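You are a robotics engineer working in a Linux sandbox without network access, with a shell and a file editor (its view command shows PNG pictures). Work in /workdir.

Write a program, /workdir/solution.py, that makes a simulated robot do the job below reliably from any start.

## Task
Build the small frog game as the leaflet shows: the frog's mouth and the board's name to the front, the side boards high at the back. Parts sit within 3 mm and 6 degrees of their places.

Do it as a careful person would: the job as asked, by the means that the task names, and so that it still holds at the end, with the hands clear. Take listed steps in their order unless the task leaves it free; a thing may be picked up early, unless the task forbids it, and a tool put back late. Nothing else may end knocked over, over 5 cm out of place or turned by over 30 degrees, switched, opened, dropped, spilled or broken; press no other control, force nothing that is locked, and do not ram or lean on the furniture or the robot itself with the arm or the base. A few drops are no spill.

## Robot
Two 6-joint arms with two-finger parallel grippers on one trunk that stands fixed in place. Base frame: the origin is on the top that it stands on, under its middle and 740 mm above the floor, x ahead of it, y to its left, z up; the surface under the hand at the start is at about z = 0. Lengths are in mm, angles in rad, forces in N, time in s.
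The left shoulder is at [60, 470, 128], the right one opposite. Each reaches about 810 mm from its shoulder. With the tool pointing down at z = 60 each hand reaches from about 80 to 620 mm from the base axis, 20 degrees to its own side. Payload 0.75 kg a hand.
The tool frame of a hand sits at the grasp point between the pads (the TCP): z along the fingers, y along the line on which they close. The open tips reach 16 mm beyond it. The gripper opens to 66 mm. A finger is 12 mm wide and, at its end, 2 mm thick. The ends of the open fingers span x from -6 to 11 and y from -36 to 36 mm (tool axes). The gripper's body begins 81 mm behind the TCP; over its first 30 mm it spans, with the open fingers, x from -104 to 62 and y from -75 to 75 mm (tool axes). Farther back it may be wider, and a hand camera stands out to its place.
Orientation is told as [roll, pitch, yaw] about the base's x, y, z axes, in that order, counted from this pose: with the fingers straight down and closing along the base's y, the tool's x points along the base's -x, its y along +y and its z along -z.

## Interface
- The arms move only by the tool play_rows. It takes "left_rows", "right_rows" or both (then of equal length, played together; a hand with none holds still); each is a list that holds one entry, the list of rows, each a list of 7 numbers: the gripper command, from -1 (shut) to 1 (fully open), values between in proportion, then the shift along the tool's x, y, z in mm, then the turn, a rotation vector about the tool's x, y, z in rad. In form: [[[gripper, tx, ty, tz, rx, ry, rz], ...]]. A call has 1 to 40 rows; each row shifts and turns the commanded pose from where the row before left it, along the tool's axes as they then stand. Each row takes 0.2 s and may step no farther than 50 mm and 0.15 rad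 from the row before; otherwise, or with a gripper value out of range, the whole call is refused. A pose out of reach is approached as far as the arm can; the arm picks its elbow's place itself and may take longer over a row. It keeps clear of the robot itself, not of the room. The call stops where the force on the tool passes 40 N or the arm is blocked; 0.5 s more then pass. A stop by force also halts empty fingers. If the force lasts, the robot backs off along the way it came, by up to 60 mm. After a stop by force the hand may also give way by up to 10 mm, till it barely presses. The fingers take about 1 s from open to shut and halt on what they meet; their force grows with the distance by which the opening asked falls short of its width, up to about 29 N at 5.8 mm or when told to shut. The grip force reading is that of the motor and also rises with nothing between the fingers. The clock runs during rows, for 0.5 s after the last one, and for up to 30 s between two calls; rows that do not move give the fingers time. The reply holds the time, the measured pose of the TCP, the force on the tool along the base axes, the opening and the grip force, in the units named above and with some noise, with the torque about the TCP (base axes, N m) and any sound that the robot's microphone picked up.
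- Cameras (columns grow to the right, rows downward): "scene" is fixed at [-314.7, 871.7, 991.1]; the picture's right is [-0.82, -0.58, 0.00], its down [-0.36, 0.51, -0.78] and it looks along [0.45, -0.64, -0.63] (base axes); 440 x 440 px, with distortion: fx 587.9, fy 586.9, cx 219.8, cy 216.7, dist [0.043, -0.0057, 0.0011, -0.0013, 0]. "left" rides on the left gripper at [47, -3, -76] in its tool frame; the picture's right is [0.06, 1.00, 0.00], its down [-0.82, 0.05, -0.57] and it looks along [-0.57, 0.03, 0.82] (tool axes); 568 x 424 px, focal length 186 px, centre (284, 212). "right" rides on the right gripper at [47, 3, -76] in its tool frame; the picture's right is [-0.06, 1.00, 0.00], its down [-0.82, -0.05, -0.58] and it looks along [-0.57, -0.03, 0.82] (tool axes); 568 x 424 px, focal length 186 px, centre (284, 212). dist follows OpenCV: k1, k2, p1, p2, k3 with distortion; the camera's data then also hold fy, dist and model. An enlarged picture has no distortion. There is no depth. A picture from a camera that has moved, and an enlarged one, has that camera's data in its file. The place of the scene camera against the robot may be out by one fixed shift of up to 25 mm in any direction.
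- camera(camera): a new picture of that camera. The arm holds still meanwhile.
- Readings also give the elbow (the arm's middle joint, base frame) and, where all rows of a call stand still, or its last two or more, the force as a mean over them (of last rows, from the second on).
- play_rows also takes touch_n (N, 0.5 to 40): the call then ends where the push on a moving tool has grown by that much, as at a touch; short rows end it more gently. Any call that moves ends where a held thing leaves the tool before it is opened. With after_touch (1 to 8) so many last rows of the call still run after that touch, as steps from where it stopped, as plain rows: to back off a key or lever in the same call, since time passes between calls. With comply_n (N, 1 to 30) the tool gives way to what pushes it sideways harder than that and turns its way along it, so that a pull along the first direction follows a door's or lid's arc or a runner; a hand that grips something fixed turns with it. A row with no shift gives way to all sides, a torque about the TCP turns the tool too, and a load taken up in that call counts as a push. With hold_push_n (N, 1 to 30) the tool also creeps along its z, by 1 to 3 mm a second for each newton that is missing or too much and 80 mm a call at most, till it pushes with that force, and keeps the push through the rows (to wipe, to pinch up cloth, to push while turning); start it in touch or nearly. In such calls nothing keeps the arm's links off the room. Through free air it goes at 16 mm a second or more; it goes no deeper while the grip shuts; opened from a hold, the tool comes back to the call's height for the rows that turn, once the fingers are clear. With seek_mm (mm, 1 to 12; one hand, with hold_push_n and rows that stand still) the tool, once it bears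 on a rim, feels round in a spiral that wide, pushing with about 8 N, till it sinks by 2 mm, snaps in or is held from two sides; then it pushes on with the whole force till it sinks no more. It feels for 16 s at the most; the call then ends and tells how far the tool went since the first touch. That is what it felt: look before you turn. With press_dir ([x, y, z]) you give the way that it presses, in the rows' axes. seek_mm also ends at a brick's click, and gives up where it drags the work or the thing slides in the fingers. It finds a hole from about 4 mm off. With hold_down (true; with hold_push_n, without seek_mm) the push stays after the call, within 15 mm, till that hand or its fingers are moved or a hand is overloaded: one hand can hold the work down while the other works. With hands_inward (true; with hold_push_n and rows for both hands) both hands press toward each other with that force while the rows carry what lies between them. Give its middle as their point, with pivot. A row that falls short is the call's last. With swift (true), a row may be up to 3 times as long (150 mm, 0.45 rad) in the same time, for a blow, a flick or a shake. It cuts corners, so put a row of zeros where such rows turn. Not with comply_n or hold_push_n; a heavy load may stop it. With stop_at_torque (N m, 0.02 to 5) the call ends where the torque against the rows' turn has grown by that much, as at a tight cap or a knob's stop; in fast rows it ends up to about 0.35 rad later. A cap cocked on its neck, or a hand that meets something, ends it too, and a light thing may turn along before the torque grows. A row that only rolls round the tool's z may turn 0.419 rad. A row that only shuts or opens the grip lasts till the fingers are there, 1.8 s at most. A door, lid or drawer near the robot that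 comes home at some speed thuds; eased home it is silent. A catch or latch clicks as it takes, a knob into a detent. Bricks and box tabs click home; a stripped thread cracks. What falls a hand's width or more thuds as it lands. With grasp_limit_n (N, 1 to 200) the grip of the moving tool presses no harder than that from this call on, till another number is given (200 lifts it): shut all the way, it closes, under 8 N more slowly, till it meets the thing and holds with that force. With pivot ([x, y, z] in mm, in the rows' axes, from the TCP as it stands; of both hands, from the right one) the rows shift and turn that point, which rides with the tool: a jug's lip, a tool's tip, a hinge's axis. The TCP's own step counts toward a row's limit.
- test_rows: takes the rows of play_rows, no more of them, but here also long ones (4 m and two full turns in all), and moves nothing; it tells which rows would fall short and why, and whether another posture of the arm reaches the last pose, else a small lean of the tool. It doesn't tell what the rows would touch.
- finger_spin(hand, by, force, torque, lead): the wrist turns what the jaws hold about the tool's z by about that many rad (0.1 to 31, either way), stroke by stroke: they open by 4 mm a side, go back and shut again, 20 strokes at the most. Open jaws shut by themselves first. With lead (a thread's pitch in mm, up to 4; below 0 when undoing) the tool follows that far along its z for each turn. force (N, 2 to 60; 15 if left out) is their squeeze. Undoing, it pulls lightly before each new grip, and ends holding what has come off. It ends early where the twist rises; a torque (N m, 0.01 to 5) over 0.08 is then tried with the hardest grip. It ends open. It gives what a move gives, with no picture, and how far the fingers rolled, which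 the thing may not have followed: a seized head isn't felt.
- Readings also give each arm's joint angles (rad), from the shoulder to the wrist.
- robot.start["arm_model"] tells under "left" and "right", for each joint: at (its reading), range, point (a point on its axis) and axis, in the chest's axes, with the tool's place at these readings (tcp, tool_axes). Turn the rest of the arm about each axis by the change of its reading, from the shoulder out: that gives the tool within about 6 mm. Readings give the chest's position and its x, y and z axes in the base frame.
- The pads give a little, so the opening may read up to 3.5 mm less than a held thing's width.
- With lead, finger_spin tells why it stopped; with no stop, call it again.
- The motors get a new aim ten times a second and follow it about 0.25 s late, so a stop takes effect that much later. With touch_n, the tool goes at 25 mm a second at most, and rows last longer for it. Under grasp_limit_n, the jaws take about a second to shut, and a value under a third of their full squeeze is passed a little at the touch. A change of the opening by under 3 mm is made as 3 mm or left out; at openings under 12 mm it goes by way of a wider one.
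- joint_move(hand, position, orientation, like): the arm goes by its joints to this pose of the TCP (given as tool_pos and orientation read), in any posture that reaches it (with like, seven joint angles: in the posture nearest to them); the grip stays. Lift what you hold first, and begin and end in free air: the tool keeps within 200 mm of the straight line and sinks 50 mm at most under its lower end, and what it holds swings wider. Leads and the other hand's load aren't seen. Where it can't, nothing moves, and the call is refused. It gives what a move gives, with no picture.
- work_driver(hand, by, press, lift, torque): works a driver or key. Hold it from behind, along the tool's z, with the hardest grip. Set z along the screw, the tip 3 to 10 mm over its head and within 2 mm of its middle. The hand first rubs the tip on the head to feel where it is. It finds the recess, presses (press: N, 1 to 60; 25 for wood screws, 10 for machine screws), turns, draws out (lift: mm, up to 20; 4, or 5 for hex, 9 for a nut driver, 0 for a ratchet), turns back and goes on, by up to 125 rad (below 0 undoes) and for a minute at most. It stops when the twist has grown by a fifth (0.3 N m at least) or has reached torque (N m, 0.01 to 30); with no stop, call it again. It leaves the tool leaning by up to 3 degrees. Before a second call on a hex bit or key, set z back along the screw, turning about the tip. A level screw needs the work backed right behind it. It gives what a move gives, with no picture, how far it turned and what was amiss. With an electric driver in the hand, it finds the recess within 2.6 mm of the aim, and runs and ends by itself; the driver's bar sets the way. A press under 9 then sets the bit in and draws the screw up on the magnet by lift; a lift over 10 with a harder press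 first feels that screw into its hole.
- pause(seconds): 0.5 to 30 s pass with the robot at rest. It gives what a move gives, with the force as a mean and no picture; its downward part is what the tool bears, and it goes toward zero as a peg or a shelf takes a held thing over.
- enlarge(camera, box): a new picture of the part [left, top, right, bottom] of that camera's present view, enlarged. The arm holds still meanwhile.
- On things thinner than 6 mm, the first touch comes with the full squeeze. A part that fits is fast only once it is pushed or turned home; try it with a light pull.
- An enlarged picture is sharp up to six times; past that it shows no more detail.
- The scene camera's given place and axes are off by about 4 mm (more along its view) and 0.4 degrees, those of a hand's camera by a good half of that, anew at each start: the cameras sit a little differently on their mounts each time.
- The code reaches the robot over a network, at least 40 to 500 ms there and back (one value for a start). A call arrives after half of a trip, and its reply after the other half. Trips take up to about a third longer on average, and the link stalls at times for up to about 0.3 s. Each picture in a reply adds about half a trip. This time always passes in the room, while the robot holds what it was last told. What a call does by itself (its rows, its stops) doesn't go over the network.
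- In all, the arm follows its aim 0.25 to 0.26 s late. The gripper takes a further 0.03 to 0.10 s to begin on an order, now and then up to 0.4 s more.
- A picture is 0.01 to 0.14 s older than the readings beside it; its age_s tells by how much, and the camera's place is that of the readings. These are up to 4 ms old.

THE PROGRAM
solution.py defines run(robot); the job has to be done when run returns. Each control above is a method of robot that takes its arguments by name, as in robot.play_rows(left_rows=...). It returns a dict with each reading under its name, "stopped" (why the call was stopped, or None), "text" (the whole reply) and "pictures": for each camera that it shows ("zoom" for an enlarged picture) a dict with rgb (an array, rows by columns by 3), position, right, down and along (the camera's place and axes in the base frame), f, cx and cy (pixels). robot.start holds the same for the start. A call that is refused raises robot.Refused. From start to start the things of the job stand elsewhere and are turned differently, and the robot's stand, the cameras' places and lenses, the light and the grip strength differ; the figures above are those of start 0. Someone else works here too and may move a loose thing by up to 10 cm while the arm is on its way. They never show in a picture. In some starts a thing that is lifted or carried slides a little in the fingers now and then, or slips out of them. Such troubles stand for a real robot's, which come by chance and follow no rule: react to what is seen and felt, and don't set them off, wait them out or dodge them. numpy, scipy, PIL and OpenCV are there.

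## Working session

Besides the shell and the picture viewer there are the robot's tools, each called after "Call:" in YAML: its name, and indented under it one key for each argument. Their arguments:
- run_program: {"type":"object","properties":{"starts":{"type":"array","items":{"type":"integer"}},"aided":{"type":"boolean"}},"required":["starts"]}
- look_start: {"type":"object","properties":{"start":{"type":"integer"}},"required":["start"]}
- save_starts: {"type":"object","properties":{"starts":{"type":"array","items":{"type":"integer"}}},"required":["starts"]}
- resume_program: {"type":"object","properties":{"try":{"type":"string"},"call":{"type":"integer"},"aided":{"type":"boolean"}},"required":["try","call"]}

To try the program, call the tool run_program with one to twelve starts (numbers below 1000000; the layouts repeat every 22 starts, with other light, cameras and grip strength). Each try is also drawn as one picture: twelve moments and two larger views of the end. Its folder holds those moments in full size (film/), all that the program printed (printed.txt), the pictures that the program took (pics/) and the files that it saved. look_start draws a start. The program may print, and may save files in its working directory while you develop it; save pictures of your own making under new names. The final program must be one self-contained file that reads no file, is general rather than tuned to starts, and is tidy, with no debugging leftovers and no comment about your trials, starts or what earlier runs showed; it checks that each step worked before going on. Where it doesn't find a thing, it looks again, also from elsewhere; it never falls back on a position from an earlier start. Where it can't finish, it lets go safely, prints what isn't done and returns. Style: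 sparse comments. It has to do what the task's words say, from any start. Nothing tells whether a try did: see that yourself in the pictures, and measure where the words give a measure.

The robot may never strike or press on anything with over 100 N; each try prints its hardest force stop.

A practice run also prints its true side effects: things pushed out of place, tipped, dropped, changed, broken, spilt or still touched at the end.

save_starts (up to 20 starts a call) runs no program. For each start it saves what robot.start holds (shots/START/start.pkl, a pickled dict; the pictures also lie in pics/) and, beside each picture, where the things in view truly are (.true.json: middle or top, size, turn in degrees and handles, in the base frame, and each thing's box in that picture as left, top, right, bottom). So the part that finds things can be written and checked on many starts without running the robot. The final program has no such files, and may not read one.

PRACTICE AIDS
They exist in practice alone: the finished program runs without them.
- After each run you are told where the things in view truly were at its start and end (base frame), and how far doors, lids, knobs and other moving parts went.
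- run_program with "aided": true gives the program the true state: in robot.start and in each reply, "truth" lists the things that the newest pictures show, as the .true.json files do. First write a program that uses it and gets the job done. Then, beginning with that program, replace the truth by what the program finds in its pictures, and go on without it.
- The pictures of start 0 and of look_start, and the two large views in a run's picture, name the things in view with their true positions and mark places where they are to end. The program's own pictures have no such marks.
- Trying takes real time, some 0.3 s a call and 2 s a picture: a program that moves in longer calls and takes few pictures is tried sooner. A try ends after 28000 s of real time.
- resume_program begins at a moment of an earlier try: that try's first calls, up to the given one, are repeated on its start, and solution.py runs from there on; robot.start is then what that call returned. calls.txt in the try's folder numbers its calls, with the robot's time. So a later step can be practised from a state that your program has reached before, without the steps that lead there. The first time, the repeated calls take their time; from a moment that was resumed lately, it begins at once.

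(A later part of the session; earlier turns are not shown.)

```bash
cd /workdir && cat src/d_vision.py src/e_arm.py
```

```text
# ------------------------------------------------------------------ vision

PAD = 28
TONES = np.float32([[1 / 3, 2, 0.75], [1 / 3, -2, 0.75], [1 / 3, 0, -1.5]])
HUES = np.float32([[1 / 3, 1, 0], [1 / 3, -1, 1], [1 / 3, 0, -1]])


class View:
    """A picture with its focal length, its centre and its camera's pose T; with a tint, only its edges count."""

    def __init__(self, rgb, f, centre, T, tint=None):
        self.rgb, self.f, self.centre, self.T, self.tint = rgb, f, centre, T, tint
        self.size = np.array(rgb.shape[1::-1])
        self.soft = cv2.GaussianBlur(rgb.astype(np.float32), (0, 0), 0.7) + 14
        self.tones = np.log(self.soft) @ TONES
        self.gate = np.ones(rgb.shape[:2], np.float32) if tint is None else cv2.dilate(self.likeness(tint), np.ones((5, 5)))
        self.maps = {}

    @staticmethod
    def of(picture):
        axes = np.array([picture["right"], picture["down"], picture["along"]]).T
        return View(np.asarray(picture["rgb"]), picture["f"], np.array([picture["cx"], picture["cy"]]) - 0.5,
                    pose(turn(turn_vector(axes)), picture["position"]))

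    def hues(self):
        """Lightness and yellowness against the surroundings, and redness against grey wood."""
        hues = np.log(self.soft) @ HUES
        small = np.clip((cv2.resize(hues, (71, 53), interpolation=cv2.INTER_AREA) + (-2, 0, 1)) * 64, 0, 255)
        ground = cv2.resize(cv2.medianBlur(small.astype(np.uint8), 19), tuple(self.size)) / 64 - (-2, 0, 1)
        return (hues - ground * (1, 0, 1) - (0, 0.17, 0)).astype(np.float32)

    def likeness(self, tint):
        weights, low, high = tint
        return np.clip((self.hues @ np.float32(weights) - low) / (high - low), 0, 1)

    def fill(self, kind, T, others):
        """How much of what shows of the part at T has its tint."""
        inside = self.silhouette(kind.shape, T) > 0
        pixels = np.argwhere(inside)[::7, ::-1]
        depth = apply(inverse(self.T) @ T, kind.shape.middle)[2] - min(kind.shape.radius, 30)
        u, v = pixels[self.sees(self.T[:3, 3] + self.rays(pixels) * depth, others)].T
        return self.likeness(kind.tint)[v, u].sum() / (len(u) + 1)

    def of_kind(self, kind):
        if kind in BOARDS and kind not in self.maps:
            self.maps[kind] = View(self.rgb, self.f, self.centre, self.T, kind.tint)
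        return self.maps.get(kind, self)

    def coarse(self, point, grain):
        """The picture shrunk till a pixel is about that many mm wide at the point."""
        n = int(np.clip(grain * self.f / np.linalg.norm(point - self.T[:3, 3]), 1, 4))
        w, h = self.size // n
        rgb = cv2.resize(self.rgb[:h * n, :w * n], (w, h), interpolation=cv2.INTER_AREA)
        return self if n == 1 else View(rgb, self.f / n, (self.centre + 0.5) / n - 0.5, self.T, self.tint)

    def project(self, points):
        P = apply(inverse(self.T), points)
        z = np.maximum(P[..., 2:], 1e-3)
        return P[..., :2] / z * self.f + self.centre

    def rays(self, pixels):
        xy = (np.asarray(pixels, float) - self.centre) / self.f
        return np.concatenate([xy, np.ones_like(xy[..., :1])], axis=-1) @ self.T[:3, :3].T

    def onto(self, pixels, z):
        d = self.rays(pixels)
        return self.T[:3, 3] + d * (z - self.T[2, 3]) / np.minimum(d[..., 2:], -1e-3)

    def inside(self, pixels, border=2):
        return ((pixels > border) & (pixels < self.size - 1 - border)).all(axis=-1)

    def sees(self, points, others, border=2):
        ok = self.inside(self.project(points), border)
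        for shape, T, margin in others:
            back, index = inverse(T), np.flatnonzero(ok)
            if len(index):
                ok[index] = ~shape.hides(apply(back, points[index]), apply(back, self.T[:3, 3]), margin)
        return ok

    def edge_maps(self, cell):
        """Edge strength in eight directions, on a grid of that many pixels."""
        if cell not in self.maps:
            small = cv2.resize(self.tones, None, fx=1 / cell, fy=1 / cell, interpolation=cv2.INTER_AREA)
            gx, gy = (cv2.Sobel(small, cv2.CV_32F, *d) / 4 for d in ((1, 0), (0, 1)))
            across = [np.linalg.norm(gx * np.cos(a) + gy * np.sin(a), axis=2) for a in np.arange(8) * np.pi / 8]
            clear = [np.maximum(across[k] - across[k - 4], 0) for k in range(8)]
            gate = cv2.resize(self.gate, None, fx=1 / cell, fy=1 / cell, interpolation=cv2.INTER_AREA)
            self.maps[cell] = [np.pad(cv2.GaussianBlur(gate * c / (c + 0.15), (0, 0), 0.8), PAD) for c in clear]
        return self.maps[cell]

    def silhouette(self, shape, T):
        mask = np.zeros(self.size[::-1], np.uint8)
        for solid in shape.solids:
            if apply(inverse(self.T) @ T, solid)[:, 2].min() > 1:
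                uv = np.clip(self.project(apply(T, solid)), -20000, 20000)
                cv2.fillConvexPoly(mask, cv2.convexHull(np.round(uv * 8).astype(np.int32)), 1, shift=3)
        return mask


def sample(image, pixels):
    uv = np.ascontiguousarray(pixels, np.float32)
    return cv2.remap(image, uv[..., 0], uv[..., 1], cv2.INTER_LINEAR, borderMode=cv2.BORDER_REPLICATE)


def visible_edges(view, shape, T, others=()):
    """Indices of the edge samples in plain sight. others: (shape, pose, margin) of what may hide them."""
    eye = apply(inverse(T), view.T[:3, 3])
    sight = unit(eye - shape.P)
    f1, f2 = np.sum(sight * shape.n1, axis=1), np.sum(sight * shape.n2, axis=1)
    ok = (-f1 * f2 > shape.depth / shape.bore * (1 - f2 ** 2)) | (shape.sharp & (np.minimum(f1, f2) > 0.1))
    ok &= view.inside(view.project(apply(T, shape.P))) & (np.abs(np.sum(sight * shape.tangent, axis=1)) < 0.97)
    index = np.flatnonzero(ok)
    P = shape.P + sight * (shape.depth / np.maximum(np.abs(f2), 0.05))[:, None]
    for other, where, margin in [(shape, T, -0.15), *others]:
        if len(index):
            local = inverse(where) @ T
            index = index[~other.hides(apply(local, P[index]), apply(local, eye), margin)]
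    return index


def edge_frames(view, shape, T, index):
    P = shape.P[index]
    uv = view.project(apply(T, P))
    along = unit(view.project(apply(T, P + 0.1 * shape.tangent[index])) - uv)
    normal = along[:, ::-1] * [1, -1]
    outward = view.project(apply(T, P + 0.1 * (shape.n1[index] + shape.n2[index]))) - uv
    return uv, along, np.where(np.sum(normal * outward, axis=1, keepdims=True) < 0, -normal, normal)


def edge_profiles(view, uv, along, normal, reach, pale):
    """The colour change across each edge and its scatter along it, at offsets of -reach to reach pixels."""
    line = uv[:, None] + normal[:, None] * np.arange(-reach - 1, reach + 2)[None, :, None]
    rgb = np.array([sample(view.soft, line + along[:, None] * s) for s in (-2.4, -1.2, 0, 1.2, 2.4)])
    change = ((rgb[:, :, 2:] - rgb[:, :, :-2]) / rgb.mean(axis=(0, 2), keepdims=True)) @ TONES
    strength = np.linalg.norm(change.mean(axis=0), axis=2) * sample(view.gate, line[:, 1:-1])
    if pale:
        strength *= np.clip(2 - 10 * change.mean(axis=0) @ (1, 1, 0), 0, 1)
    return strength, np.sqrt(change.var(axis=0).sum(axis=2))


def find_edges(view, uv, along, normal, reach, pale=False):
    strength, scatter = edge_profiles(view, uv, along, normal, reach + 1, pale)
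    mid, low, high = strength[:, 1:-1], strength[:, :-2], strength[:, 2:]
    grain = np.median(scatter, axis=1, keepdims=True)
    clear = np.maximum(mid - 0.02 - grain - 0.5 * scatter[:, 1:-1], 0)
    offsets = np.arange(-reach, reach + 1)
    merit = np.where((mid >= low) & (mid > high), clear / (clear + 0.2), 0) * np.exp(-0.7 * (offsets / reach) ** 2)
    rows, best = np.arange(len(uv)), merit.argmax(axis=1)
    a, b, c = low[rows, best], mid[rows, best], high[rows, best]
    offset = offsets[best] + np.clip(0.5 * (a - c) / np.minimum(a - 2 * b + c, -1e-6), -0.5, 0.5)
    return offset, np.where(merit[rows, best] > 0, np.minimum(clear[rows, best] / 0.1, 1), 0)


class Fit:
    """A pose, the share of the visible edge samples that were found there, their count and the covariance."""

    def __init__(self, T, share=0.0, count=0, cov=None):
        self.T, self.share, self.count, self.cov = T, share, count, cov
        self.merit = share * count ** 0.3


def refine(views, shape, T, doubt, others, reaches, prior):
    """Moves the shape till its edges lie on those of the pictures; doubt is the prior's covariance."""
    weight = np.linalg.inv(doubt)
    for reach in reaches:
        found = []
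        for view, hiding in zip(views, others):
            index = visible_edges(view, shape, T, hiding)
            if len(index):
                uv, along, normal = edge_frames(view, shape, T, index)
                offset, trust = find_edges(view, uv, along, normal, reach, shape.pale)
                found.append((view, shape.P[index], normal, uv + normal * offset[:, None], trust))
        if not found:
            return Fit(T)
        for scale in reach * np.array([0.6, 0.4, 0.3, 0.25]):
            H, g, good, count = weight.copy(), weight @ difference(T, prior), 0, 0
            for view, P, normal, goal, trust in found:
                C = inverse(view.T) @ T
                Q = apply(C, P)
                xy = Q[:, :2] / Q[:, 2:]
                error = np.sum((goal - view.centre - xy * view.f) * normal, axis=1)
                pull = np.column_stack([normal, -np.sum(normal * xy, axis=1)]) * view.f / Q[:, 2:] @ C[:3, :3]
                J = np.hstack([pull, np.cross(P, pull)])
                w = trust / (1 + (error / scale) ** 2 / 2) ** 2 / (2 * scale) ** 2
                H += J.T @ (J * w[:, None])
                g += J.T @ (w * error)
                good += np.sum(np.minimum(2 * trust, 1) * (np.abs(error) < 1.2))
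                count += len(P)
            T = T @ step(np.linalg.solve(H, g))
    return Fit(T, good / count, count, np.linalg.inv(H))


def best_shifts(view, shape, T, others, reach, keep=3):
    """The shifts in the picture, of up to reach pixels, that lay most of the shape's edges on edges."""
    index = visible_edges(view, shape, T, others)
    if len(index) < 10:
        return []
    index = index[::1 + len(index) // 200]
    uv, _, normal = edge_frames(view, shape, T, index)
    cell = max(1, round(reach / 16))
    maps = view.edge_maps(cell)
    n = int(np.ceil(reach / cell))
    turns = np.round(np.arctan2(normal[:, 1], normal[:, 0]) / np.pi * 8).astype(int) % 8
    score = np.zeros((2 * n + 1, 2 * n + 1), np.float32)
    for (u, v), k in zip(np.round((uv + 0.5) / cell - 0.5).astype(int) + PAD, turns):
        score += maps[k][v - n:v + n + 1, u - n:u + n + 1]
    peaks = np.argwhere(score >= cv2.dilate(score, np.ones((5, 5))))
    peaks = sorted(peaks, key=lambda p: -score[tuple(p)])[:keep]
    return [(score[tuple(p)] / (len(uv) + 15), uv.mean(axis=0), (p[::-1] - n) * cell) for p in peaks]


def search(views, shape, guesses, doubt, others, reach, keep=4, grain=0.7):
    """Tries each guess at shifts of up to reach mm in the first view, and refines the best, coarsely at first."""
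    middle = apply(guesses[0], shape.middle)
    rough = [view.coarse(middle, grain) for view in views]
    eye, trials = rough[0].T[:3, 3], []
    pixels = max(3, reach * rough[0].f / np.linalg.norm(middle - eye))
    for T in guesses:
        for score, uv, shift in best_shifts(rough[0], shape, T, others[0], pixels):
            R = turn(np.cross(unit(rough[0].rays(uv)), unit(rough[0].rays(uv + shift))))
            trials.append((score, pose(R, eye - R @ eye) @ T, T))
    trials.sort(key=lambda t: -t[0])
    fits = [(refine(rough, shape, T, doubt, others, (6, 4, 3, 2), prior), prior) for _, T, prior in trials[:keep]]
    fits.sort(key=lambda f: -f[0].merit)
    fits = [refine(views, shape, fit.T, doubt, others, (3, 2, 2), prior) for fit, prior in fits[:1 + keep // 3]]
    return max(fits, key=lambda f: f.merit, default=Fit(guesses[0]))

# -------------------------------------------------------------------- arms

UPPER_ARM, ELBOW_BEND, FOREARM, HAND = 305.85, 0.1959, 300.0, 199.8
JOINT_LOW = np.array([-2.95, -1.7, 0.42, -2.9, 0.3, -2.95])
JOINT_HIGH = np.array([2.95, 1.17, 3.0, 2.9, 2.13, 2.95])
FULL_OPEN = 66.0


class Trouble(Exception):
    pass


class Stopped(Trouble):
    pass


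class Unreachable(Trouble):
    pass


def links(shoulder, q):
    R = turn(EZ * q[0])
    upper = pose(R @ turn(EY * (q[1] + ELBOW_BEND)), shoulder)
    return upper, pose(R @ turn(EY * (q[1] + q[2])), apply(upper, EZ * UPPER_ARM))


def forward(shoulder, q):
    fore = links(shoulder, q)[1]
    R = fore[:3, :3] @ turn(EZ * q[3]) @ turn(EY * q[4]) @ turn(EZ * q[5])
    return pose(R, apply(fore, EZ * FOREARM) + R[:, 2] * HAND)


def joints(shoulder, T):
    """The joint angles for a pose of the tool; past its reach the arm is stretched."""
    w = T[:3, 3] - T[:3, 2] * HAND - shoulder
    c = min(max((w @ w - UPPER_ARM ** 2 - FOREARM ** 2) / (2 * UPPER_ARM * FOREARM), -1), 1)
    bend = np.arccos(c)
    lift = np.arctan2(np.hypot(w[0], w[1]), w[2]) - np.arctan2(FOREARM * np.sin(bend), UPPER_ARM + FOREARM * c)
    swing = np.arctan2(w[1], w[0])
    M = (turn(EZ * swing) @ turn(EY * (lift + bend))).T @ T[:3, :3]
    return np.array([swing, lift - ELBOW_BEND, bend + ELBOW_BEND, np.arctan2(M[1, 2], M[0, 2]),
                     np.arctan2(np.hypot(M[0, 2], M[1, 2]), M[2, 2]), np.arctan2(M[2, 1], -M[2, 0])])


def shortfall(reply):
    return max(map(float, re.findall(r"short by (\d+)", reply["text"])), default=0)


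def eased(n):
    t = np.arange(1, n + 1) / n
    return t if n < 4 else 0.5 * t + 0.25 * (1 - np.cos(np.pi * t))


def line(A, B, pace):
    d = difference(A, B)
    n = int(max(np.linalg.norm(d[:3]) / pace, np.linalg.norm(d[3:]) / 0.06)) + 1
    return [A @ step(d * t) for t in eased(n)]


class Friction:
    """Tracks, for each joint, how far the command must lead: a sag plus a play in the direction of travel."""

    def __init__(self):
        self.state = np.array([[0, 0, 10, 0, -15, 0], [5, 11, 5, 2, 2, 4]]).T * 1e-3
        self.cov = np.array([spread(10e-3, 0.2 * play) for play in self.state[:, 1]])
        self.noise = np.array([1.2, 1.5, 2.5, 2.5, 3.5, 2]) * 1e-3

    def lead(self, way):
        return self.state[:, 0] + self.state[:, 1] * way

    def unsettle(self, amount):
        self.cov[:, 0, 0] += amount ** 2

    def learn(self, lead, way):
        if np.abs(lead).max() > 0.12:
            return
        for j in np.flatnonzero(way):
            h = np.array([1, way[j]])
            gain = self.cov[j] @ h / (h @ self.cov[j] @ h + self.noise[j] ** 2)
            self.state[j] += gain * (lead[j] - h @ self.state[j])
            self.cov[j] -= np.outer(gain, h @ self.cov[j])
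        self.state = np.clip(self.state, (-0.08, 0), (0.08, 0.025))


class Arm:
    """An arm and its camera. Its poses are true ones: the readings, corrected by what calibration has found."""

    # Joint offsets, the camera's seat, the shoulder's seat, the bending of shoulder and elbow, and a local rest.
    UNKNOWN = np.array([0.02] * 3 + [0.04] * 3 + [1.8] * 3 + [0.004] * 3 + [2] * 3 + [0.004] * 4
                       + [0.45] * 3 + [0.002] * 3)

    def __init__(self, robot, side):
        self.robot, self.side = robot, side
        start = robot.start
        self.shoulder = np.add(start["chest position"], start["arm_model"][side]["point"][1])
        self.keep_out = Room([(KEEP_OUT, flat(*self.shoulder[:2]))])
        self.error = np.zeros(len(self.UNKNOWN))
        self.friction = Friction()
        self.opening = FULL_OPEN
        self.take(start)
        self.first_view = View.of(start["pictures"][side])
        self.mount = inverse(self.read) @ self.first_view.T
        self.command = pose(DOWN, self.read[:3, 3])
        self.home = pose(DOWN, (*(self.shoulder[:2] + (230, 0)), 270))

    def take(self, reply):
        R = Rotation.from_euler("xyz", reply[self.side + "_orientation"]).as_matrix() @ DOWN
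        self.read = pose(R, reply[self.side + "_tool_pos"])
        self.width = reply[self.side + "_grip_width"]

    @property
    def q(self):
        return joints(self.shoulder, self.read)

    @property
    def T(self):
        return self.true_pose(self.q, self.error)

    def true_pose(self, q, error):
        upper, fore = np.sin(q[1] + ELBOW_BEND), np.sin(q[1] + q[2])
        bending = [0, error[17] * (upper + 0.7 * fore), error[18] * fore, 0, 0, 0]
        seat = pose(turn([error[15], error[16], 0]), self.shoulder + error[12:15])
        return seat @ forward(np.zeros(3), q + error[:6] + bending) @ step(error[19:])

    def lens(self, error=None):
        return self.mount @ step((self.error if error is None else error)[6:12])

    def solve(self, T):
        goal = joints(self.shoulder, T)
        q = goal - self.error[:6]
        for _ in range(2):
            q = q + (goal - joints(self.shoulder, self.true_pose(q, self.error)) + np.pi) % (2 * np.pi) - np.pi
        return q

    def slack(self, T):
        """The least room to a joint's end, in rad; negative when out of reach."""
        q = joints(self.shoulder, T)
        return min((q - JOINT_LOW).min(), (JOINT_HIGH - q).min())

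    def leeway(self, T, gripper):
        """The hand's distance from the zone round its foot that the robot, going by its readings, keeps it out of."""
        if self.keep_out.clearance(gripper, T, 40, table=False) == 40:
            return 40
        return self.keep_out.clearance(gripper, forward(self.shoulder, self.solve(T)), 40, table=False)

    def bodies(self, T=None, width=None):
        T = self.T if T is None else T
        upper, fore = links(self.shoulder, joints(self.shoulder, T))
        return [(hand(2 * round((self.width if width is None else width) / 2)), T), (LINK, fore), (LINK, upper)]

    def in_view(self):
        """The hand as it hides things from its own camera."""
        return hand(2 * round(self.width / 2), False), self.T, 1

    def rows(self, commands):
        rows, last = [], self.command
        grip = float(np.clip(2 * self.opening / FULL_OPEN - 1, -1, 1))
        for T in commands:
            d = difference(last, T)
            n = int(max(np.linalg.norm(d[:3]) / 48, np.linalg.norm(d[3:]) / 0.145)) + 1
            for k in range(n):
                rows.append([grip, *map(float, turn(d[3:] * k / n).T @ d[:3] / n), *map(float, d[3:] / n)])
            last = T
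        return rows

    def reaches(self, T):
        """Tells whether the robot's own rule for keeping clear of itself lets the tool go straight to T."""
        rows = self.rows([forward(self.shoulder, self.solve(T))])
        return shortfall(self.robot.test_rows(**{self.side + "_rows": [rows[:40]]})) < 3

    def play(self, commands):
        """Tells whether the last command was in reach."""
        rows = self.rows(commands)
        for i in range(0, len(rows), 40):
            reply = self.robot.play_rows(**{self.side + "_rows": [rows[i:i + 40]]})
            self.take(reply)
            if reply["stopped"]:
                self.command = self.read
                self.friction.unsettle(0.01)
                raise Stopped(reply["stopped"])
        self.command = commands[-1]
        return shortfall(reply) < 1

    def follow(self, poses, free=True):
        """Takes the tool through these poses, one a row; free tells that it touches nothing."""
        last = start = self.q
        way, commands = np.zeros(6), []
        for T in poses:
            q = self.solve(T)
            moved = np.abs(q - last) > 0.001
            way, last = np.where(moved, np.sign(q - last), way), np.where(moved, q, last)
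            commands.append(forward(self.shoulder, q + self.friction.lead(way)))
        if self.play(commands) and free:
            self.friction.unsettle(0.0012 + 0.008 * min(np.abs(last - start).max(), 1))
            self.friction.learn(joints(self.shoulder, self.command) - self.q, way)

    def line(self, T, pace=12.0, free=True):
        self.follow(line(self.T, T, pace), free)

    def settle(self, T, tolerance, points=((0, 0, 0),), tries=5):
        """Corrects till these points of the tool's frame are that near their places; tells how near they came."""
        for left in range(tries, -1, -1):
            off = apply(T, points) - apply(self.T, points)
            miss = max(np.hypot(off[:, 0], off[:, 1]).max(), np.abs(off[:, 2]).max() / 2.5,
                       np.abs(difference(self.T, T)[3:]).max() * 50)
            if miss < tolerance or not left:
                return miss
            self.follow(line(self.T, T, 6) + [T])

    def relax(self):
        self.play([forward(self.shoulder, self.q + self.friction.lead(0))] * 2)

    def grip(self, opening):
        self.opening = opening
        self.play([self.command])

    def look(self, box=None):
        if box is None:
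            view = View.of(self.robot.camera(camera=self.side)["pictures"][self.side])
        else:
            view = View.of(self.robot.enlarge(camera=self.side, box=[float(v) for v in box])["pictures"]["zoom"])
        self.read = view.T @ inverse(self.mount)
        view.T = self.T @ self.lens()
        return view

    def look_at(self, points, border):
        """A picture enlarged on these points, with a border of that many mm."""
        whole = self.first_view
        P = apply(inverse(self.T @ self.lens()), points)
        depth = np.maximum(P[:, 2:], 20)
        uv = np.clip(P[:, :2] / depth * whole.f + whole.centre, 0, whole.size)
        part = np.clip(((np.ptp(uv, axis=0) + 2 * border * whole.f / depth.mean()) / whole.size).max(), 1 / 4, 1)
        corner = np.clip((uv.min(0) + uv.max(0) - whole.size * part) / 2, 0, whole.size * (1 - part))
        return self.look() if part > 0.9 else self.look([*corner, *(corner + whole.size * part)])


class Calibration:
    """A Kalman filter over the box's place and both arms' unknowns, fed with sightings of the box."""

    def __init__(self, arms):
        self.columns = {arm: 3 + i * len(Arm.UNKNOWN) + np.arange(len(Arm.UNKNOWN)) for i, arm in enumerate(arms)}
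        self.place = np.zeros(3)
        self.cov = spread(1, 1, 1, *np.tile(Arm.UNKNOWN, len(arms)))

    @property
    def T(self):
        return flat(self.place[0], self.place[1], BOX_TOP, self.place[2])

    def forget(self, columns, sigma):
        self.cov[columns], self.cov[:, columns] = 0, 0
        self.cov[np.ix_(columns, columns)] = spread(*sigma)

    def put_box(self, T):
        self.place = np.array([T[0, 3], T[1, 3], yaw_of(T)])
        self.forget([0, 1, 2], (20, 20, 0.1))

    def nudge_box(self):
        self.cov[:3, :3] += spread(0.4, 0.4, 0.002)

    def leave(self, arm):
        arm.error[-6:] = 0
        self.forget(self.columns[arm][-6:], Arm.UNKNOWN[-6:])

    def linearise(self, arm, seen):
        """The sighting's departure from what is expected, and how that hangs on the unknowns."""
        q = arm.q

        def departure(x):
            camera = arm.true_pose(q, x[3:]) @ arm.lens(x[3:])
            return difference(inverse(camera) @ flat(x[0], x[1], BOX_TOP, x[2]), seen)

        x = np.concatenate([self.place, arm.error])
        off, J = departure(x), np.zeros((6, len(self.cov)))
        for column, dx in zip([0, 1, 2, *self.columns[arm]], np.eye(len(x)) * 1e-5):
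            J[:, column] = (off - departure(x + dx)) / 1e-5
        return off, J

    def doubt(self, arm):
        """The covariance of the box's pose as this arm's camera would see it."""
        _, J = self.linearise(arm, inverse(arm.T @ arm.lens()) @ self.T)
        return J @ self.cov @ J.T

    def update(self, arm, seen, cov):
        """seen: the box in the camera's frame. Tells whether it agrees with the earlier sightings."""
        off, J = self.linearise(arm, seen)
        S = J @ self.cov @ J.T + 2 * cov + spread(0.15, 0.15, 0.15, 0.0007, 0.0007, 0.0007)
        if off @ np.linalg.solve(S, off) > 60:
            return False
        gain = self.cov @ J.T @ np.linalg.inv(S)
        change = gain @ off
        self.cov -= gain @ S @ gain.T
        self.place += change[:3]
        for each, columns in self.columns.items():
            each.error += change[columns]
        return True
```

```bash
cd /workdir && cat src/f_plan.py src/g_sight.py
```

```text
# ---------------------------------------------------------------- planning

APPROACH, HOVER = 70.0, 30.0
AIM = turn(-7 * DEG * EY) @ EZ
WAY_COST = np.array([1.0, 1.0, 1.0, 0.5, 0.5, 0.35])
LOOKS = np.array([turn(EZ * a) @ turn(EY * tilt * DEG) @ turn(EZ * (roll - a)) @ DOWN
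                  for tilt, n in ((0, 1), (14, 6), (28, 12), (42, 18), (56, 24), (68, 24))
                  for a in np.arange(n) * 2 * np.pi / n for roll in np.arange(16) * np.pi / 8])


class Thing:
    """Something in the room; it may ride on a carrier, which is an arm or the box."""

    def __init__(self, kind, T=None, carrier=None):
        self.kind, self.seat, self.grasp = kind, None, None
        self.put(T, carrier)

    def put(self, T, carrier=None):
        self.carrier = carrier
        self.local = T if carrier is None else inverse(carrier.T) @ T

    @property
    def T(self):
        return self.local if self.carrier is None else self.carrier.T @ self.local

    @property
    def width(self):
        return self.grasp.width

    def turned(self, angle):
        """Its pose when turned by that much in the play of its seat."""
        return self.T @ pivoted(np.eye(4), turn(self.kind.play * angle), self.kind.shape.middle)

    @property
    def hold(self):
        return Route(0, self.carrier, Grasp(inverse(self.local), self.width, self.grasp.opening, firm=self.grasp.firm))


class Route:
    """An arm's grasp and the pose that it takes the part to: a seat, a stop on the way, or the taker's hand."""

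    def __init__(self, cost, arm, grasp, goal=None, seat=None, taker=None):
        self.cost, self.arm, self.grasp, self.goal, self.seat, self.taker = cost, arm, grasp, goal, seat, taker


def cheapest(routes):
    return min((r for r in routes if r and r.cost < np.inf), key=lambda r: r.cost, default=None)


class Planner:
    """Knows where things are, and finds grasps, stops on the way, viewpoints and free paths."""

    def __init__(self, robot):
        self.arms = [Arm(robot, "left"), Arm(robot, "right")]
        self.box = Calibration(self.arms)
        self.fixed = [(POLE, np.eye(4))] + [(FOOT, flat(*arm.shoulder[:2])) for arm in self.arms]
        self.body = Room(self.fixed)
        self.things = [Thing(kind) for kind, seats in STEPS for _ in seats] + [Thing(BOX, self.box.T, self.box)]
        self.unseen, self.failures = [], []

    def partner(self, arm):
        return self.arms[arm is self.arms[0]]

    def nearest(self, point):
        return min(self.arms, key=lambda arm: np.linalg.norm(point - arm.shoulder))

    def load(self, arm):
        return next((t for t in self.things if t.carrier is arm), None)

    def known(self, *skip):
        return [t for t in self.things if t.local is not None and t not in skip]

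    def room(self, *skip, extra=()):
        sides = [(BEYOND, flat(0, y)) for y in (0, -1780)]
        return Room([*self.fixed, *sides, *((t.kind.bulk, t.T) for t in self.known(*skip)), *self.unseen, *extra])

    @staticmethod
    def clearance(arm, room, T, width, cargo=None):
        """cargo: a shape and its pose in the tool's frame."""
        (gripper, _), (_, fore), (_, upper) = arm.bodies(T, width)
        least = room.clearance(LINK, fore, room.clearance(gripper, T))
        least = min(least, LINK.distance(apply(inverse(upper) @ T, gripper.skin)).min() - 10, arm.leeway(T, gripper))
        if cargo:
            shape, C = cargo[0], T @ cargo[1]
            own = LINK.distance(apply(inverse(upper) @ C, shape.skin)).min()
            least = min(own, room.clearance(shape, C, least))
        return least

    def strain(self, arm, room, T, opening, rise, strict=True):
        """How awkward it is to come to the tool pose T, and to rise from it; infinite if it can't be done."""
        if T[2, 2] > -0.6:
            return np.inf
        poses = [T, shifted(T, rise * EZ), backed(T, APPROACH), backed(T, APPROACH / 2)]
        slack = min(arm.slack(P) for P in poses[:3])
        if slack < (0.17 if strict else 0.03):
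            return np.inf
        least = 30
        for P in poses:
            least = min(least, self.clearance(arm, room, P, opening))
            if least < (3 if strict else 0.5):
                return np.inf
        grazing = max((T @ arm.mount)[2, 2] + 0.7, 0)
        cramped = 50 - self.body.clearance(hand(FULL_OPEN), T, 50, table=False)
        failed = sum(each is arm and near(T, F, 20, 0.2) for each, F in self.failures)
        return (8 * max(0.5 - slack, 0) + 0.15 * max(12 - least, 0) + 6 * (1 + T[2, 2]) + 8 * grazing
                + 0.1 * cramped + 6 * failed)

    def holds(self, grasps, T, room, rise, strict, release=False):
        """The arms that can hold a part at T by one of these grasps."""
        routes = [Route(g.cost + self.strain(arm, room, T @ g.T, g.width + 12 if release else g.opening, rise, strict),
                        arm, g, T) for arm in self.arms for g in grasps]
        return sorted((r for r in routes if r.cost < np.inf), key=lambda r: r.cost)

    def onward(self, part, seats, holds, strict=True):
        """The best way on from one of these holds: to a seat, else to where another grasp can take over."""
        kind, room = part.kind, self.room(part)
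        goals = [(self.box.T @ seat @ flat(0, 0, 0, 2 * np.pi * k / kind.turns), seat)
                 for seat in seats for k in range(kind.turns)]
        rise = kind.depth + HOVER
        routes = [Route(h.cost + self.strain(h.arm, room, goal @ h.grasp.T, h.grasp.width + 12, rise, strict),
                        h.arm, h.grasp, goal, seat) for h in holds if h.grasp.firm for goal, seat in goals]
        best = cheapest(routes)
        if not holds or best and best.cost < 16:
            return best
        firm = [g for g in kind.grasps if g.firm]
        takers = sorted((r for goal, _ in goals for r in self.holds(firm, goal, room, rise, strict, True)), key=lambda r: r.cost)
        return cheapest([best, (self.handover if kind in BOARDS else self.stopover)(part, room, holds, takers, strict)])

    def best_move(self, parts, seats):
        """One of these parts and its route to one of these seats, the seat farthest from the parts first."""
        held = {t: [t.hold] for t in parts if t.carrier in self.arms}
        shoulder = self.nearest(np.mean([t.T[:3, 3] for t in parts], axis=0)).shoulder
        for strict in (False,) if held else (True, False):
            holds = held or {t: self.holds(t.kind.grasps, t.T, self.room(t), 30, strict) for t in parts}
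            for seat in sorted(seats, key=lambda seat: -np.linalg.norm((self.box.T @ seat)[:3, 3] - shoulder)):
                moves = [(route, t) for t in holds if (route := self.onward(t, [seat], holds[t], strict))]
                if moves:
                    return min(moves, key=lambda move: move[0].cost)
        return None

    def next_move(self, kind, seats):
        """The route and the part to move next: one of this kind, or else one that is in its way."""
        loose = [t for t in self.known() if t.kind.tint and t.seat is None]
        parts, others = [t for t in loose if t.kind is kind], [t for t in loose if t.kind not in (kind, *BOARDS)]
        for other in others:
            if other.carrier in self.arms and (route := self.aside(other, [other.hold])):
                return route, other
        if move := self.best_move(parts, seats):
            return move
        pairs = sorted(itertools.product(parts, others), key=lambda p: np.linalg.norm((p[0].T - p[1].T)[:3, 3]))
        for part, other in pairs[:4]:
            if len(self.holds(kind.grasps, part.T, self.room(part, other), 30, False)) > len(
                    self.holds(kind.grasps, part.T, self.room(part), 30, False)):
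                if route := self.aside(other, self.holds(other.kind.grasps, other.T, self.room(other), 30, False)):
                    return route, other
        raise Trouble(f"no way to bring the {kind.name} to its seat")

    def aside(self, part, holds):
        """A route to a roomy place on the table."""
        room = self.room(part)
        poses = [T for poses in itertools.islice(self.stops(part, room, 40), 100) for T in poses
                 if part.carrier in self.arms or not near(T, part.T, 100, np.pi)]
        return cheapest(Route(h.cost + self.strain(h.arm, room, T @ h.grasp.T, h.grasp.width + 12, HOVER, False),
                              h.arm, h.grasp, T) for h in holds[:4] for T in poses)

    def stops(self, part, room, gap=8):
        """Free poses on the box's top and on the table where the part can stand, those between the arms first."""
        base = part.kind.bulk.corners[part.kind.bulk.corners[:, 2] < 0.1]
        box = self.box.T
        spots = [apply(box, (x, y, 0)) for x in np.arange(-138, 139, 23) for y in np.arange(-112, 113, 22.4)]
        spots += [np.array([x, y, 0.0]) for x in range(90, 500, 50) for y in range(-400, 401, 50)]
        for spot in sorted(spots, key=lambda p: np.hypot(0.3 * (p[0] - 170), p[1])):
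            for yaw in np.arange(12 // part.kind.turns) * np.pi / 6:
                T = flat(*spot, yaw)
                feet = apply(inverse(box) @ T, base)[:, :2]
                if spot[2] and ((np.abs(feet) > (152, 127)).any()
                                or np.linalg.norm(feet[:, None] - HOLES, axis=2).min() < 21):
                    continue
                if room.clearance(part.kind.bulk, shifted(T, 9 * EZ), gap + 1, table=False) > gap:
                    yield [T @ flat(0, 0, 0, 2 * np.pi * k / part.kind.turns) for k in range(part.kind.turns)]

    def stopover(self, part, room, holds, takers, strict):
        routes = []
        for poses in itertools.islice(self.stops(part, room), 400 if holds and takers else 0):
            bring = cheapest(Route(h.cost + self.strain(h.arm, room, T @ h.grasp.T, h.grasp.width + 12, HOVER, strict),
                                   h.arm, h.grasp, T) for h in holds[:8] for T in poses)
            if bring:
                bring.cost += 10 + min(t.cost + self.strain(t.arm, room, T @ t.grasp.T, t.grasp.opening, 30, strict)
                                       for t in takers[:8] for T in poses)
            if bring and bring.cost < np.inf:
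                routes.append(bring)
                if len(routes) > 12:
                    break
        return cheapest(routes)

    def handover(self, part, room, holds, takers, strict):
        places = [flat(x, y, z, s * yaw * DEG) for z in (200, 240) for x in (200, 260, 320) for y in (-60, 0, 60)
                  for yaw in (90, 60, 120) for s in (1, -1)]
        places = [T for T in places if room.clearance(part.kind.bulk, T) > 25]
        pairs = [(h, t) for h in holds for t in takers if h.arm is not t.arm]
        routes = []

        @functools.cache
        def strains(route):
            return np.array([self.strain(route.arm, room, T @ route.grasp.T, 30, 0, strict) for T in places])

        for h, t in sorted(pairs, key=lambda p: p[0].cost + p[1].cost):
            apart = min(Room([(hand(30), backed(h.grasp.T, a))]).clearance(hand(30), backed(t.grasp.T, b), table=False)
                        for a, b in ((0, 0), (0, APPROACH), (APPROACH, 0)))
            if apart < (25 if strict else 18):
                continue
            for T, cost in zip(places, strains(h) + strains(t)):
                if cost < np.inf and self.clearance(t.arm, Room(h.arm.bodies(T @ h.grasp.T, 30)), T @ t.grasp.T, 30) > 18:
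                    routes.append(Route(10 + h.cost + t.cost + cost, h.arm, h.grasp, T, taker=t))
            if len(routes) > 20:
                break
        return cheapest(routes)

    def viewpoint(self, arm, target, distance, wish, subject=None):
        """A free tool pose whose camera has the target in plain sight ahead; wish gives each orientation's cost."""
        partner = self.partner(arm)
        room = self.room(extra=partner.bodies())
        blockers = [(t.kind.bulk, t.T) for t in self.known(subject)] + partner.bodies()[1:]
        now, choices = arm.q, []
        for R, scale in itertools.product(LOOKS, (1, 1.25)):
            T = pose(R, target - R @ (arm.mount[:3, 3] + AIM * distance * scale))
            slack = arm.slack(T)
            if slack > 0.12:
                effort = np.abs(joints(arm.shoulder, T) - now) @ WAY_COST
                choices.append((wish(R) + 0.1 * effort + scale + max(0.4 - slack, 0), T))
        for _, T in sorted(choices, key=lambda c: c[0]):
            eye = apply(T, arm.mount[:3, 3])
            if not any(shape.hides(apply(inverse(W), [target]), apply(inverse(W), eye), 0)[0] for shape, W in blockers):
                if self.clearance(arm, room, T, FULL_OPEN) > 28:
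                    return T
        return None

    def path(self, arm, goal):
        """Tool poses along straight lines in joint space, round the obstacles by way of raised poses."""
        load, shoulder = self.load(arm), arm.shoulder
        cargo = load and (load.kind.bulk, load.local)
        width = max(arm.width, arm.opening)
        room = self.room(load, extra=self.partner(arm).bodies())
        ends = [arm.T, goal]
        leeway = [self.clearance(arm, room, T, width, cargo) - 1.5 for T in ends]
        nodes = [joints(shoulder, T) for T in ends]
        for T in ends:
            inward = unit((shoulder - T[:3, 3]) * (1, 1, 0))
            for up, pull in itertools.product((0, 40, 90, 150, 220), (0, 70, 160, -90)):
                q = joints(shoulder, shifted(T, up * EZ + pull * inward))
                nodes += [np.clip(q, JOINT_LOW + 0.1, JOINT_HIGH - 0.1)] if up or pull else []
        nodes += [np.array([swing, lift, 1.5, 0, 1.6, roll]) for swing in np.linspace(nodes[0][0], nodes[1][0], 3)
                  for lift in (-0.45, 0) for roll in np.linspace(nodes[0][5], nodes[1][5], 3)]
        nodes = np.array(nodes)

        def stretch(i, j, pace):
            change = nodes[j] - nodes[i]
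            length = np.linalg.norm(np.diff([forward(shoulder, nodes[i] + change * t)[:3, 3]
                                             for t in (0, 0.5, 1)], axis=0), axis=1).sum()
            n = int(max(length / pace, np.abs(change).max() * 290 / pace)) + 1
            return [forward(shoulder, nodes[i] + change * t) for t in eased(n)]

        def free(T, wish):
            margin = min(wish, *(gap + wish / 72 * np.linalg.norm(T[:3, 3] - end[:3, 3]) for gap, end in zip(leeway, ends)))
            return self.clearance(arm, room, T, width, cargo) > margin

        for wish in (28, 18, 11, 6)[not load:]:
            cost = np.abs(nodes[:, None] - nodes) @ WAY_COST + 0.25
            cost[:, [i for i in range(2, len(nodes)) if not free(forward(shoulder, nodes[i]), wish)]] = 0
            passed = set()
            for _ in range(150):
                before = dijkstra(cost, indices=0, return_predecessors=True)[1]
                if before[1] < 0:
                    break
                legs = [(before[1], 1)]
                while legs[0][0]:
                    legs.insert(0, (before[legs[0][0]], legs[0][0]))
                for leg in legs:
                    if leg not in passed and not all(free(T, wish) for T in stretch(*leg, wish)):
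                        cost[leg] = 0
                        break
                    passed.add(leg)
                else:
                    return [T for leg in legs for T in stretch(*leg, 24 if load else 32)]
        raise Unreachable(f"no free way for the {arm.side} arm")

# ---------------------------------------------------------------- sighting

STANDING = spread(30, 30, 1.5, 0.012, 0.012, 0.3)
LEANING = spread(30, 30, 1.5, 0.08, 0.012, 0.3)
FALLEN = spread(30, 30, 4, 0.15, 0.15, 0.3)
SEATED = spread(4, 4, 5, 0.08, 0.08, 0.1)
GROOVED = spread(1, 1, 2, 0.01, 0.03, 0.01)
HELD = spread(8, 1.5, 8, 0.025, 0.12, 0.025)
HALF_TURN = flat(0, 0, 0, np.pi)


def resting(T):
    """The doubt about a part that rests at T, in its own axes."""
    into = adjoint(pose(T[:3, :3].T))
    return into @ (STANDING if lean_of(T) < 0.03 else FALLEN) @ into.T


def shows_face(view, T):
    return abs(unit(apply(inverse(T), view.T[:3, 3]) - (0, 0, 50))[1]) > 0.17


def lettered(view, T, others):
    """The name board's pose, turned round if need be so that the lettering is on its -y face; None if unseen."""
    eye = apply(inverse(T), view.T[:3, 3])
    face = apply(T, block(np.linspace(-80, 80, 33), [3 * np.sign(eye[1])], np.linspace(52, 74, 12)))
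    seen = view.sees(face, others).reshape(33, 12)
    redness = sample(view.hues, view.project(face).reshape(33, 12, 2))[..., 1]
    strokes = np.abs(np.diff(redness, axis=0))[seen[1:] & seen[:-1]]
    if len(strokes) < 180 or not shows_face(view, T):
        return None
    gold = np.percentile(strokes, 70) > -0.17 * np.percentile(redness[seen], 20)
    return T if gold == (eye[1] < 0) else T @ HALF_TURN


class Watcher(Planner):
    """Moves the cameras about and measures the poses of things that are roughly known."""

    def travel(self, arm, goal):
        arm.follow(self.path(arm, goal))
        self.box.leave(arm)
        if np.linalg.norm(difference(arm.T, goal)[:3]) > 25:
            raise Unreachable(f"the {arm.side} arm fell short")

    def visit(self, arm, goal):
        """Goes to a viewpoint if there is one and a way to it."""
        try:
            if goal is not None:
                self.travel(arm, goal)
        except Unreachable:
            return False
        return goal is not None

    def rest(self, arm):
        if np.linalg.norm(difference(arm.T, arm.home)[:3]) > 30:
            self.travel(arm, arm.home)

    def blockers(self, subject, arm, margin=0):
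        """What may hide the subject from this arm's camera, or from any other, with the margin to give it."""
        things = [(t.kind.bulk, t.T, margin + (t.kind not in (BOX, HOLDER))) for t in self.known(subject)]
        for each in self.arms:
            things += [each.in_view()] if each is arm else [(shape, T, margin + 3) for shape, T in each.bodies()]
        return things + [(shape, T, margin + 3) for shape, T in self.fixed]

    def sight_box(self, arm):
        """Measures the box against the arm; returns the picture, or None if the box isn't where it was."""
        view, doubt, T = arm.look(), self.box.doubt(arm), self.box.T
        sigma = np.sqrt(np.diag(doubt))
        guesses = [T]
        if sigma[3:].max() > 0.012:
            guesses = [pivoted(shifted(T, dz * EZ), turn(view.T[:3, 2] * a), view.T[:3, 3])
                       for a in (0, 0.04, -0.04, 0.08, -0.08) for dz in (0, 8, -8)]
        others = self.blockers(next(t for t in self.things if t.kind is BOX), arm)
        fit = search([view], BOX.shape, guesses, 9 * doubt + spread(2, 2, 2, 0.015, 0.015, 0.015), [others],
                     min(8 + 3 * sigma[:3].max(), 65), keep=4 if len(guesses) == 1 else 8, grain=1.5)
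        if fit.share < 0.55 or fit.count < 30:
            return None
        seen = inverse(view.T) @ fit.T
        if not self.box.update(arm, seen, fit.cov):
            self.box.put_box(T)
            if not self.box.update(arm, seen, fit.cov):
                return None
        return View(view.rgb, view.f, view.centre, arm.T @ arm.lens())

    def sight(self, arms, part, rounds, reach):
        """The best fit from these rounds of guesses, each with its doubt; a good one ends the search."""
        shape, best = part.kind.shape, Fit(part.T)
        views = [arm.look_at(apply(part.T, shape.corners), reach + 12).of_kind(part.kind) for arm in arms]
        others = [self.blockers(part, arm) for arm in arms]
        for guesses, doubt in rounds:
            fit = search(views, shape, guesses, doubt, others, reach, keep=4 if len(guesses) < 9 else 9)
            best = max(best, fit, key=lambda f: f.merit)
            if best.share > (0.8 if part.kind in BOARDS else 0.68):
                break
        if best.count < 20 or views[0].fill(part.kind, best.T, others[0]) < 0.15:
            return Fit(part.T)
        if part.kind is NAME and best.share > 0.6 and (T := lettered(views[0], best.T, others[0])) is not None:
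            best.T = T
        return best

    def sight_standing(self, arm, part):
        T, slotted = part.T, part.kind in BOARDS and lean_of(part.T) < 0.3
        rounds = [([pivoted(T, turn(EZ * a), T[:3, 3]) for a in turns], STANDING if slotted else resting(T))
                  for turns in ((0, 0.12, -0.12), (0.25, -0.25, 0.4, -0.4))]
        if slotted:
            rounds.insert(1, ([T @ pose(turn(EX * lean)) for lean in (0, 0.09, -0.09, 0.18, -0.18)], LEANING))
        fit = self.sight([arm], part, rounds, 16)
        if fit.share > 0.55:
            part.put(fit.T, part.carrier)
        return fit.share > 0.55

    def sight_held(self, watcher, part):
        """Measures the part in the hand; it may have slid between the fingers, or turned about their line."""
        holder, board = part.carrier, part.kind in BOARDS
        pitch = np.clip(4 / part.kind.shape.radius, 0.03, 0.1)
        turns = sorted(pitch * np.arange(-int(0.85 / pitch), int(0.85 / pitch) + 1), key=abs)
        down = holder.T[:3, :3] @ unit(holder.T[2, :3] * (-1, 0, -1))
        rounds = [[shifted(holder.T @ pose(turn(EY * a)) @ part.local, down * slide) for slide in slides for a in turns]
                  for slides in ((0,), (10, 20, 30, -10))]
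        rounds += [[T @ HALF_TURN for T in rounds[0]]] if part.kind is SIDE else []
        into = adjoint(inverse(part.local))
        rounds = [(guesses, into @ HELD @ into.T) for guesses in rounds]
        fit = self.sight(list(dict.fromkeys([watcher, holder])), part, rounds, 25 if board else 18)
        seen = fit.share > (0.6 if board else 0.5)
        if seen:
            part.put(fit.T, holder)
        return seen

    def tipped(self, watcher, board):
        """Tells whether an end of the held board has caught on something and stayed behind."""
        before = board.local
        if self.sight_held(watcher, board) and abs(board.T[2, 0]) > 0.06:
            return True
        board.local = before
        return False

    def face(self, arm, board):
        """Takes the arm's camera to where it sees a board's face, from above the box if it can."""
        T = board.T
        inward = T[:3, 1] * np.sign(T[:3, 1] @ (self.box.T - T)[:3, 3])

        def wish(R):
            across = R @ AIM @ inward
            return 6 * abs(abs(across) - 0.8) + 0.5 * (across > 0) + 3 * (1 - abs(R[:, 1] @ T[:3, 0]))

        goal = self.viewpoint(arm, apply(T, (0, 0, 25)), 270, wish, board)
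        if goal is None:
            raise Trouble("no view of the board")
        self.travel(arm, goal)

    def calibrate(self, arm):
        """Sights the box from several sides and with the hand rolled, to learn the arm's errors."""
        side, sightings = np.sign(arm.shoulder[1]), []
        for roll, tilt, distance in ((0.9, 0, 250), (2.2, 0.2, 200), (-0.5, 0.35, 200), (1.2, 0.6, 230)):
            outward = unit((self.box.T[:3, 3] - arm.shoulder) * (1, 1, 0))
            wish = turn(np.cross(outward, EZ) * tilt) @ turn(-EZ * side * roll) @ DOWN
            target = self.box.T[:3, 3] - 30 * outward
            goal = self.viewpoint(arm, target + 2 * EZ, distance,
                                  lambda R: 3 - np.trace(wish.T @ R) + 4 * max((R @ arm.mount[:3, 2])[2] + 0.7, 0))
            if self.visit(arm, goal) and (view := self.sight_box(arm)):
                sightings.append((view, self.blockers(None, arm)))
        self.rest(arm)
        if len(sightings) < 2:
            raise Trouble(f"the {arm.side} camera doesn't make out the box")
        return sightings
```

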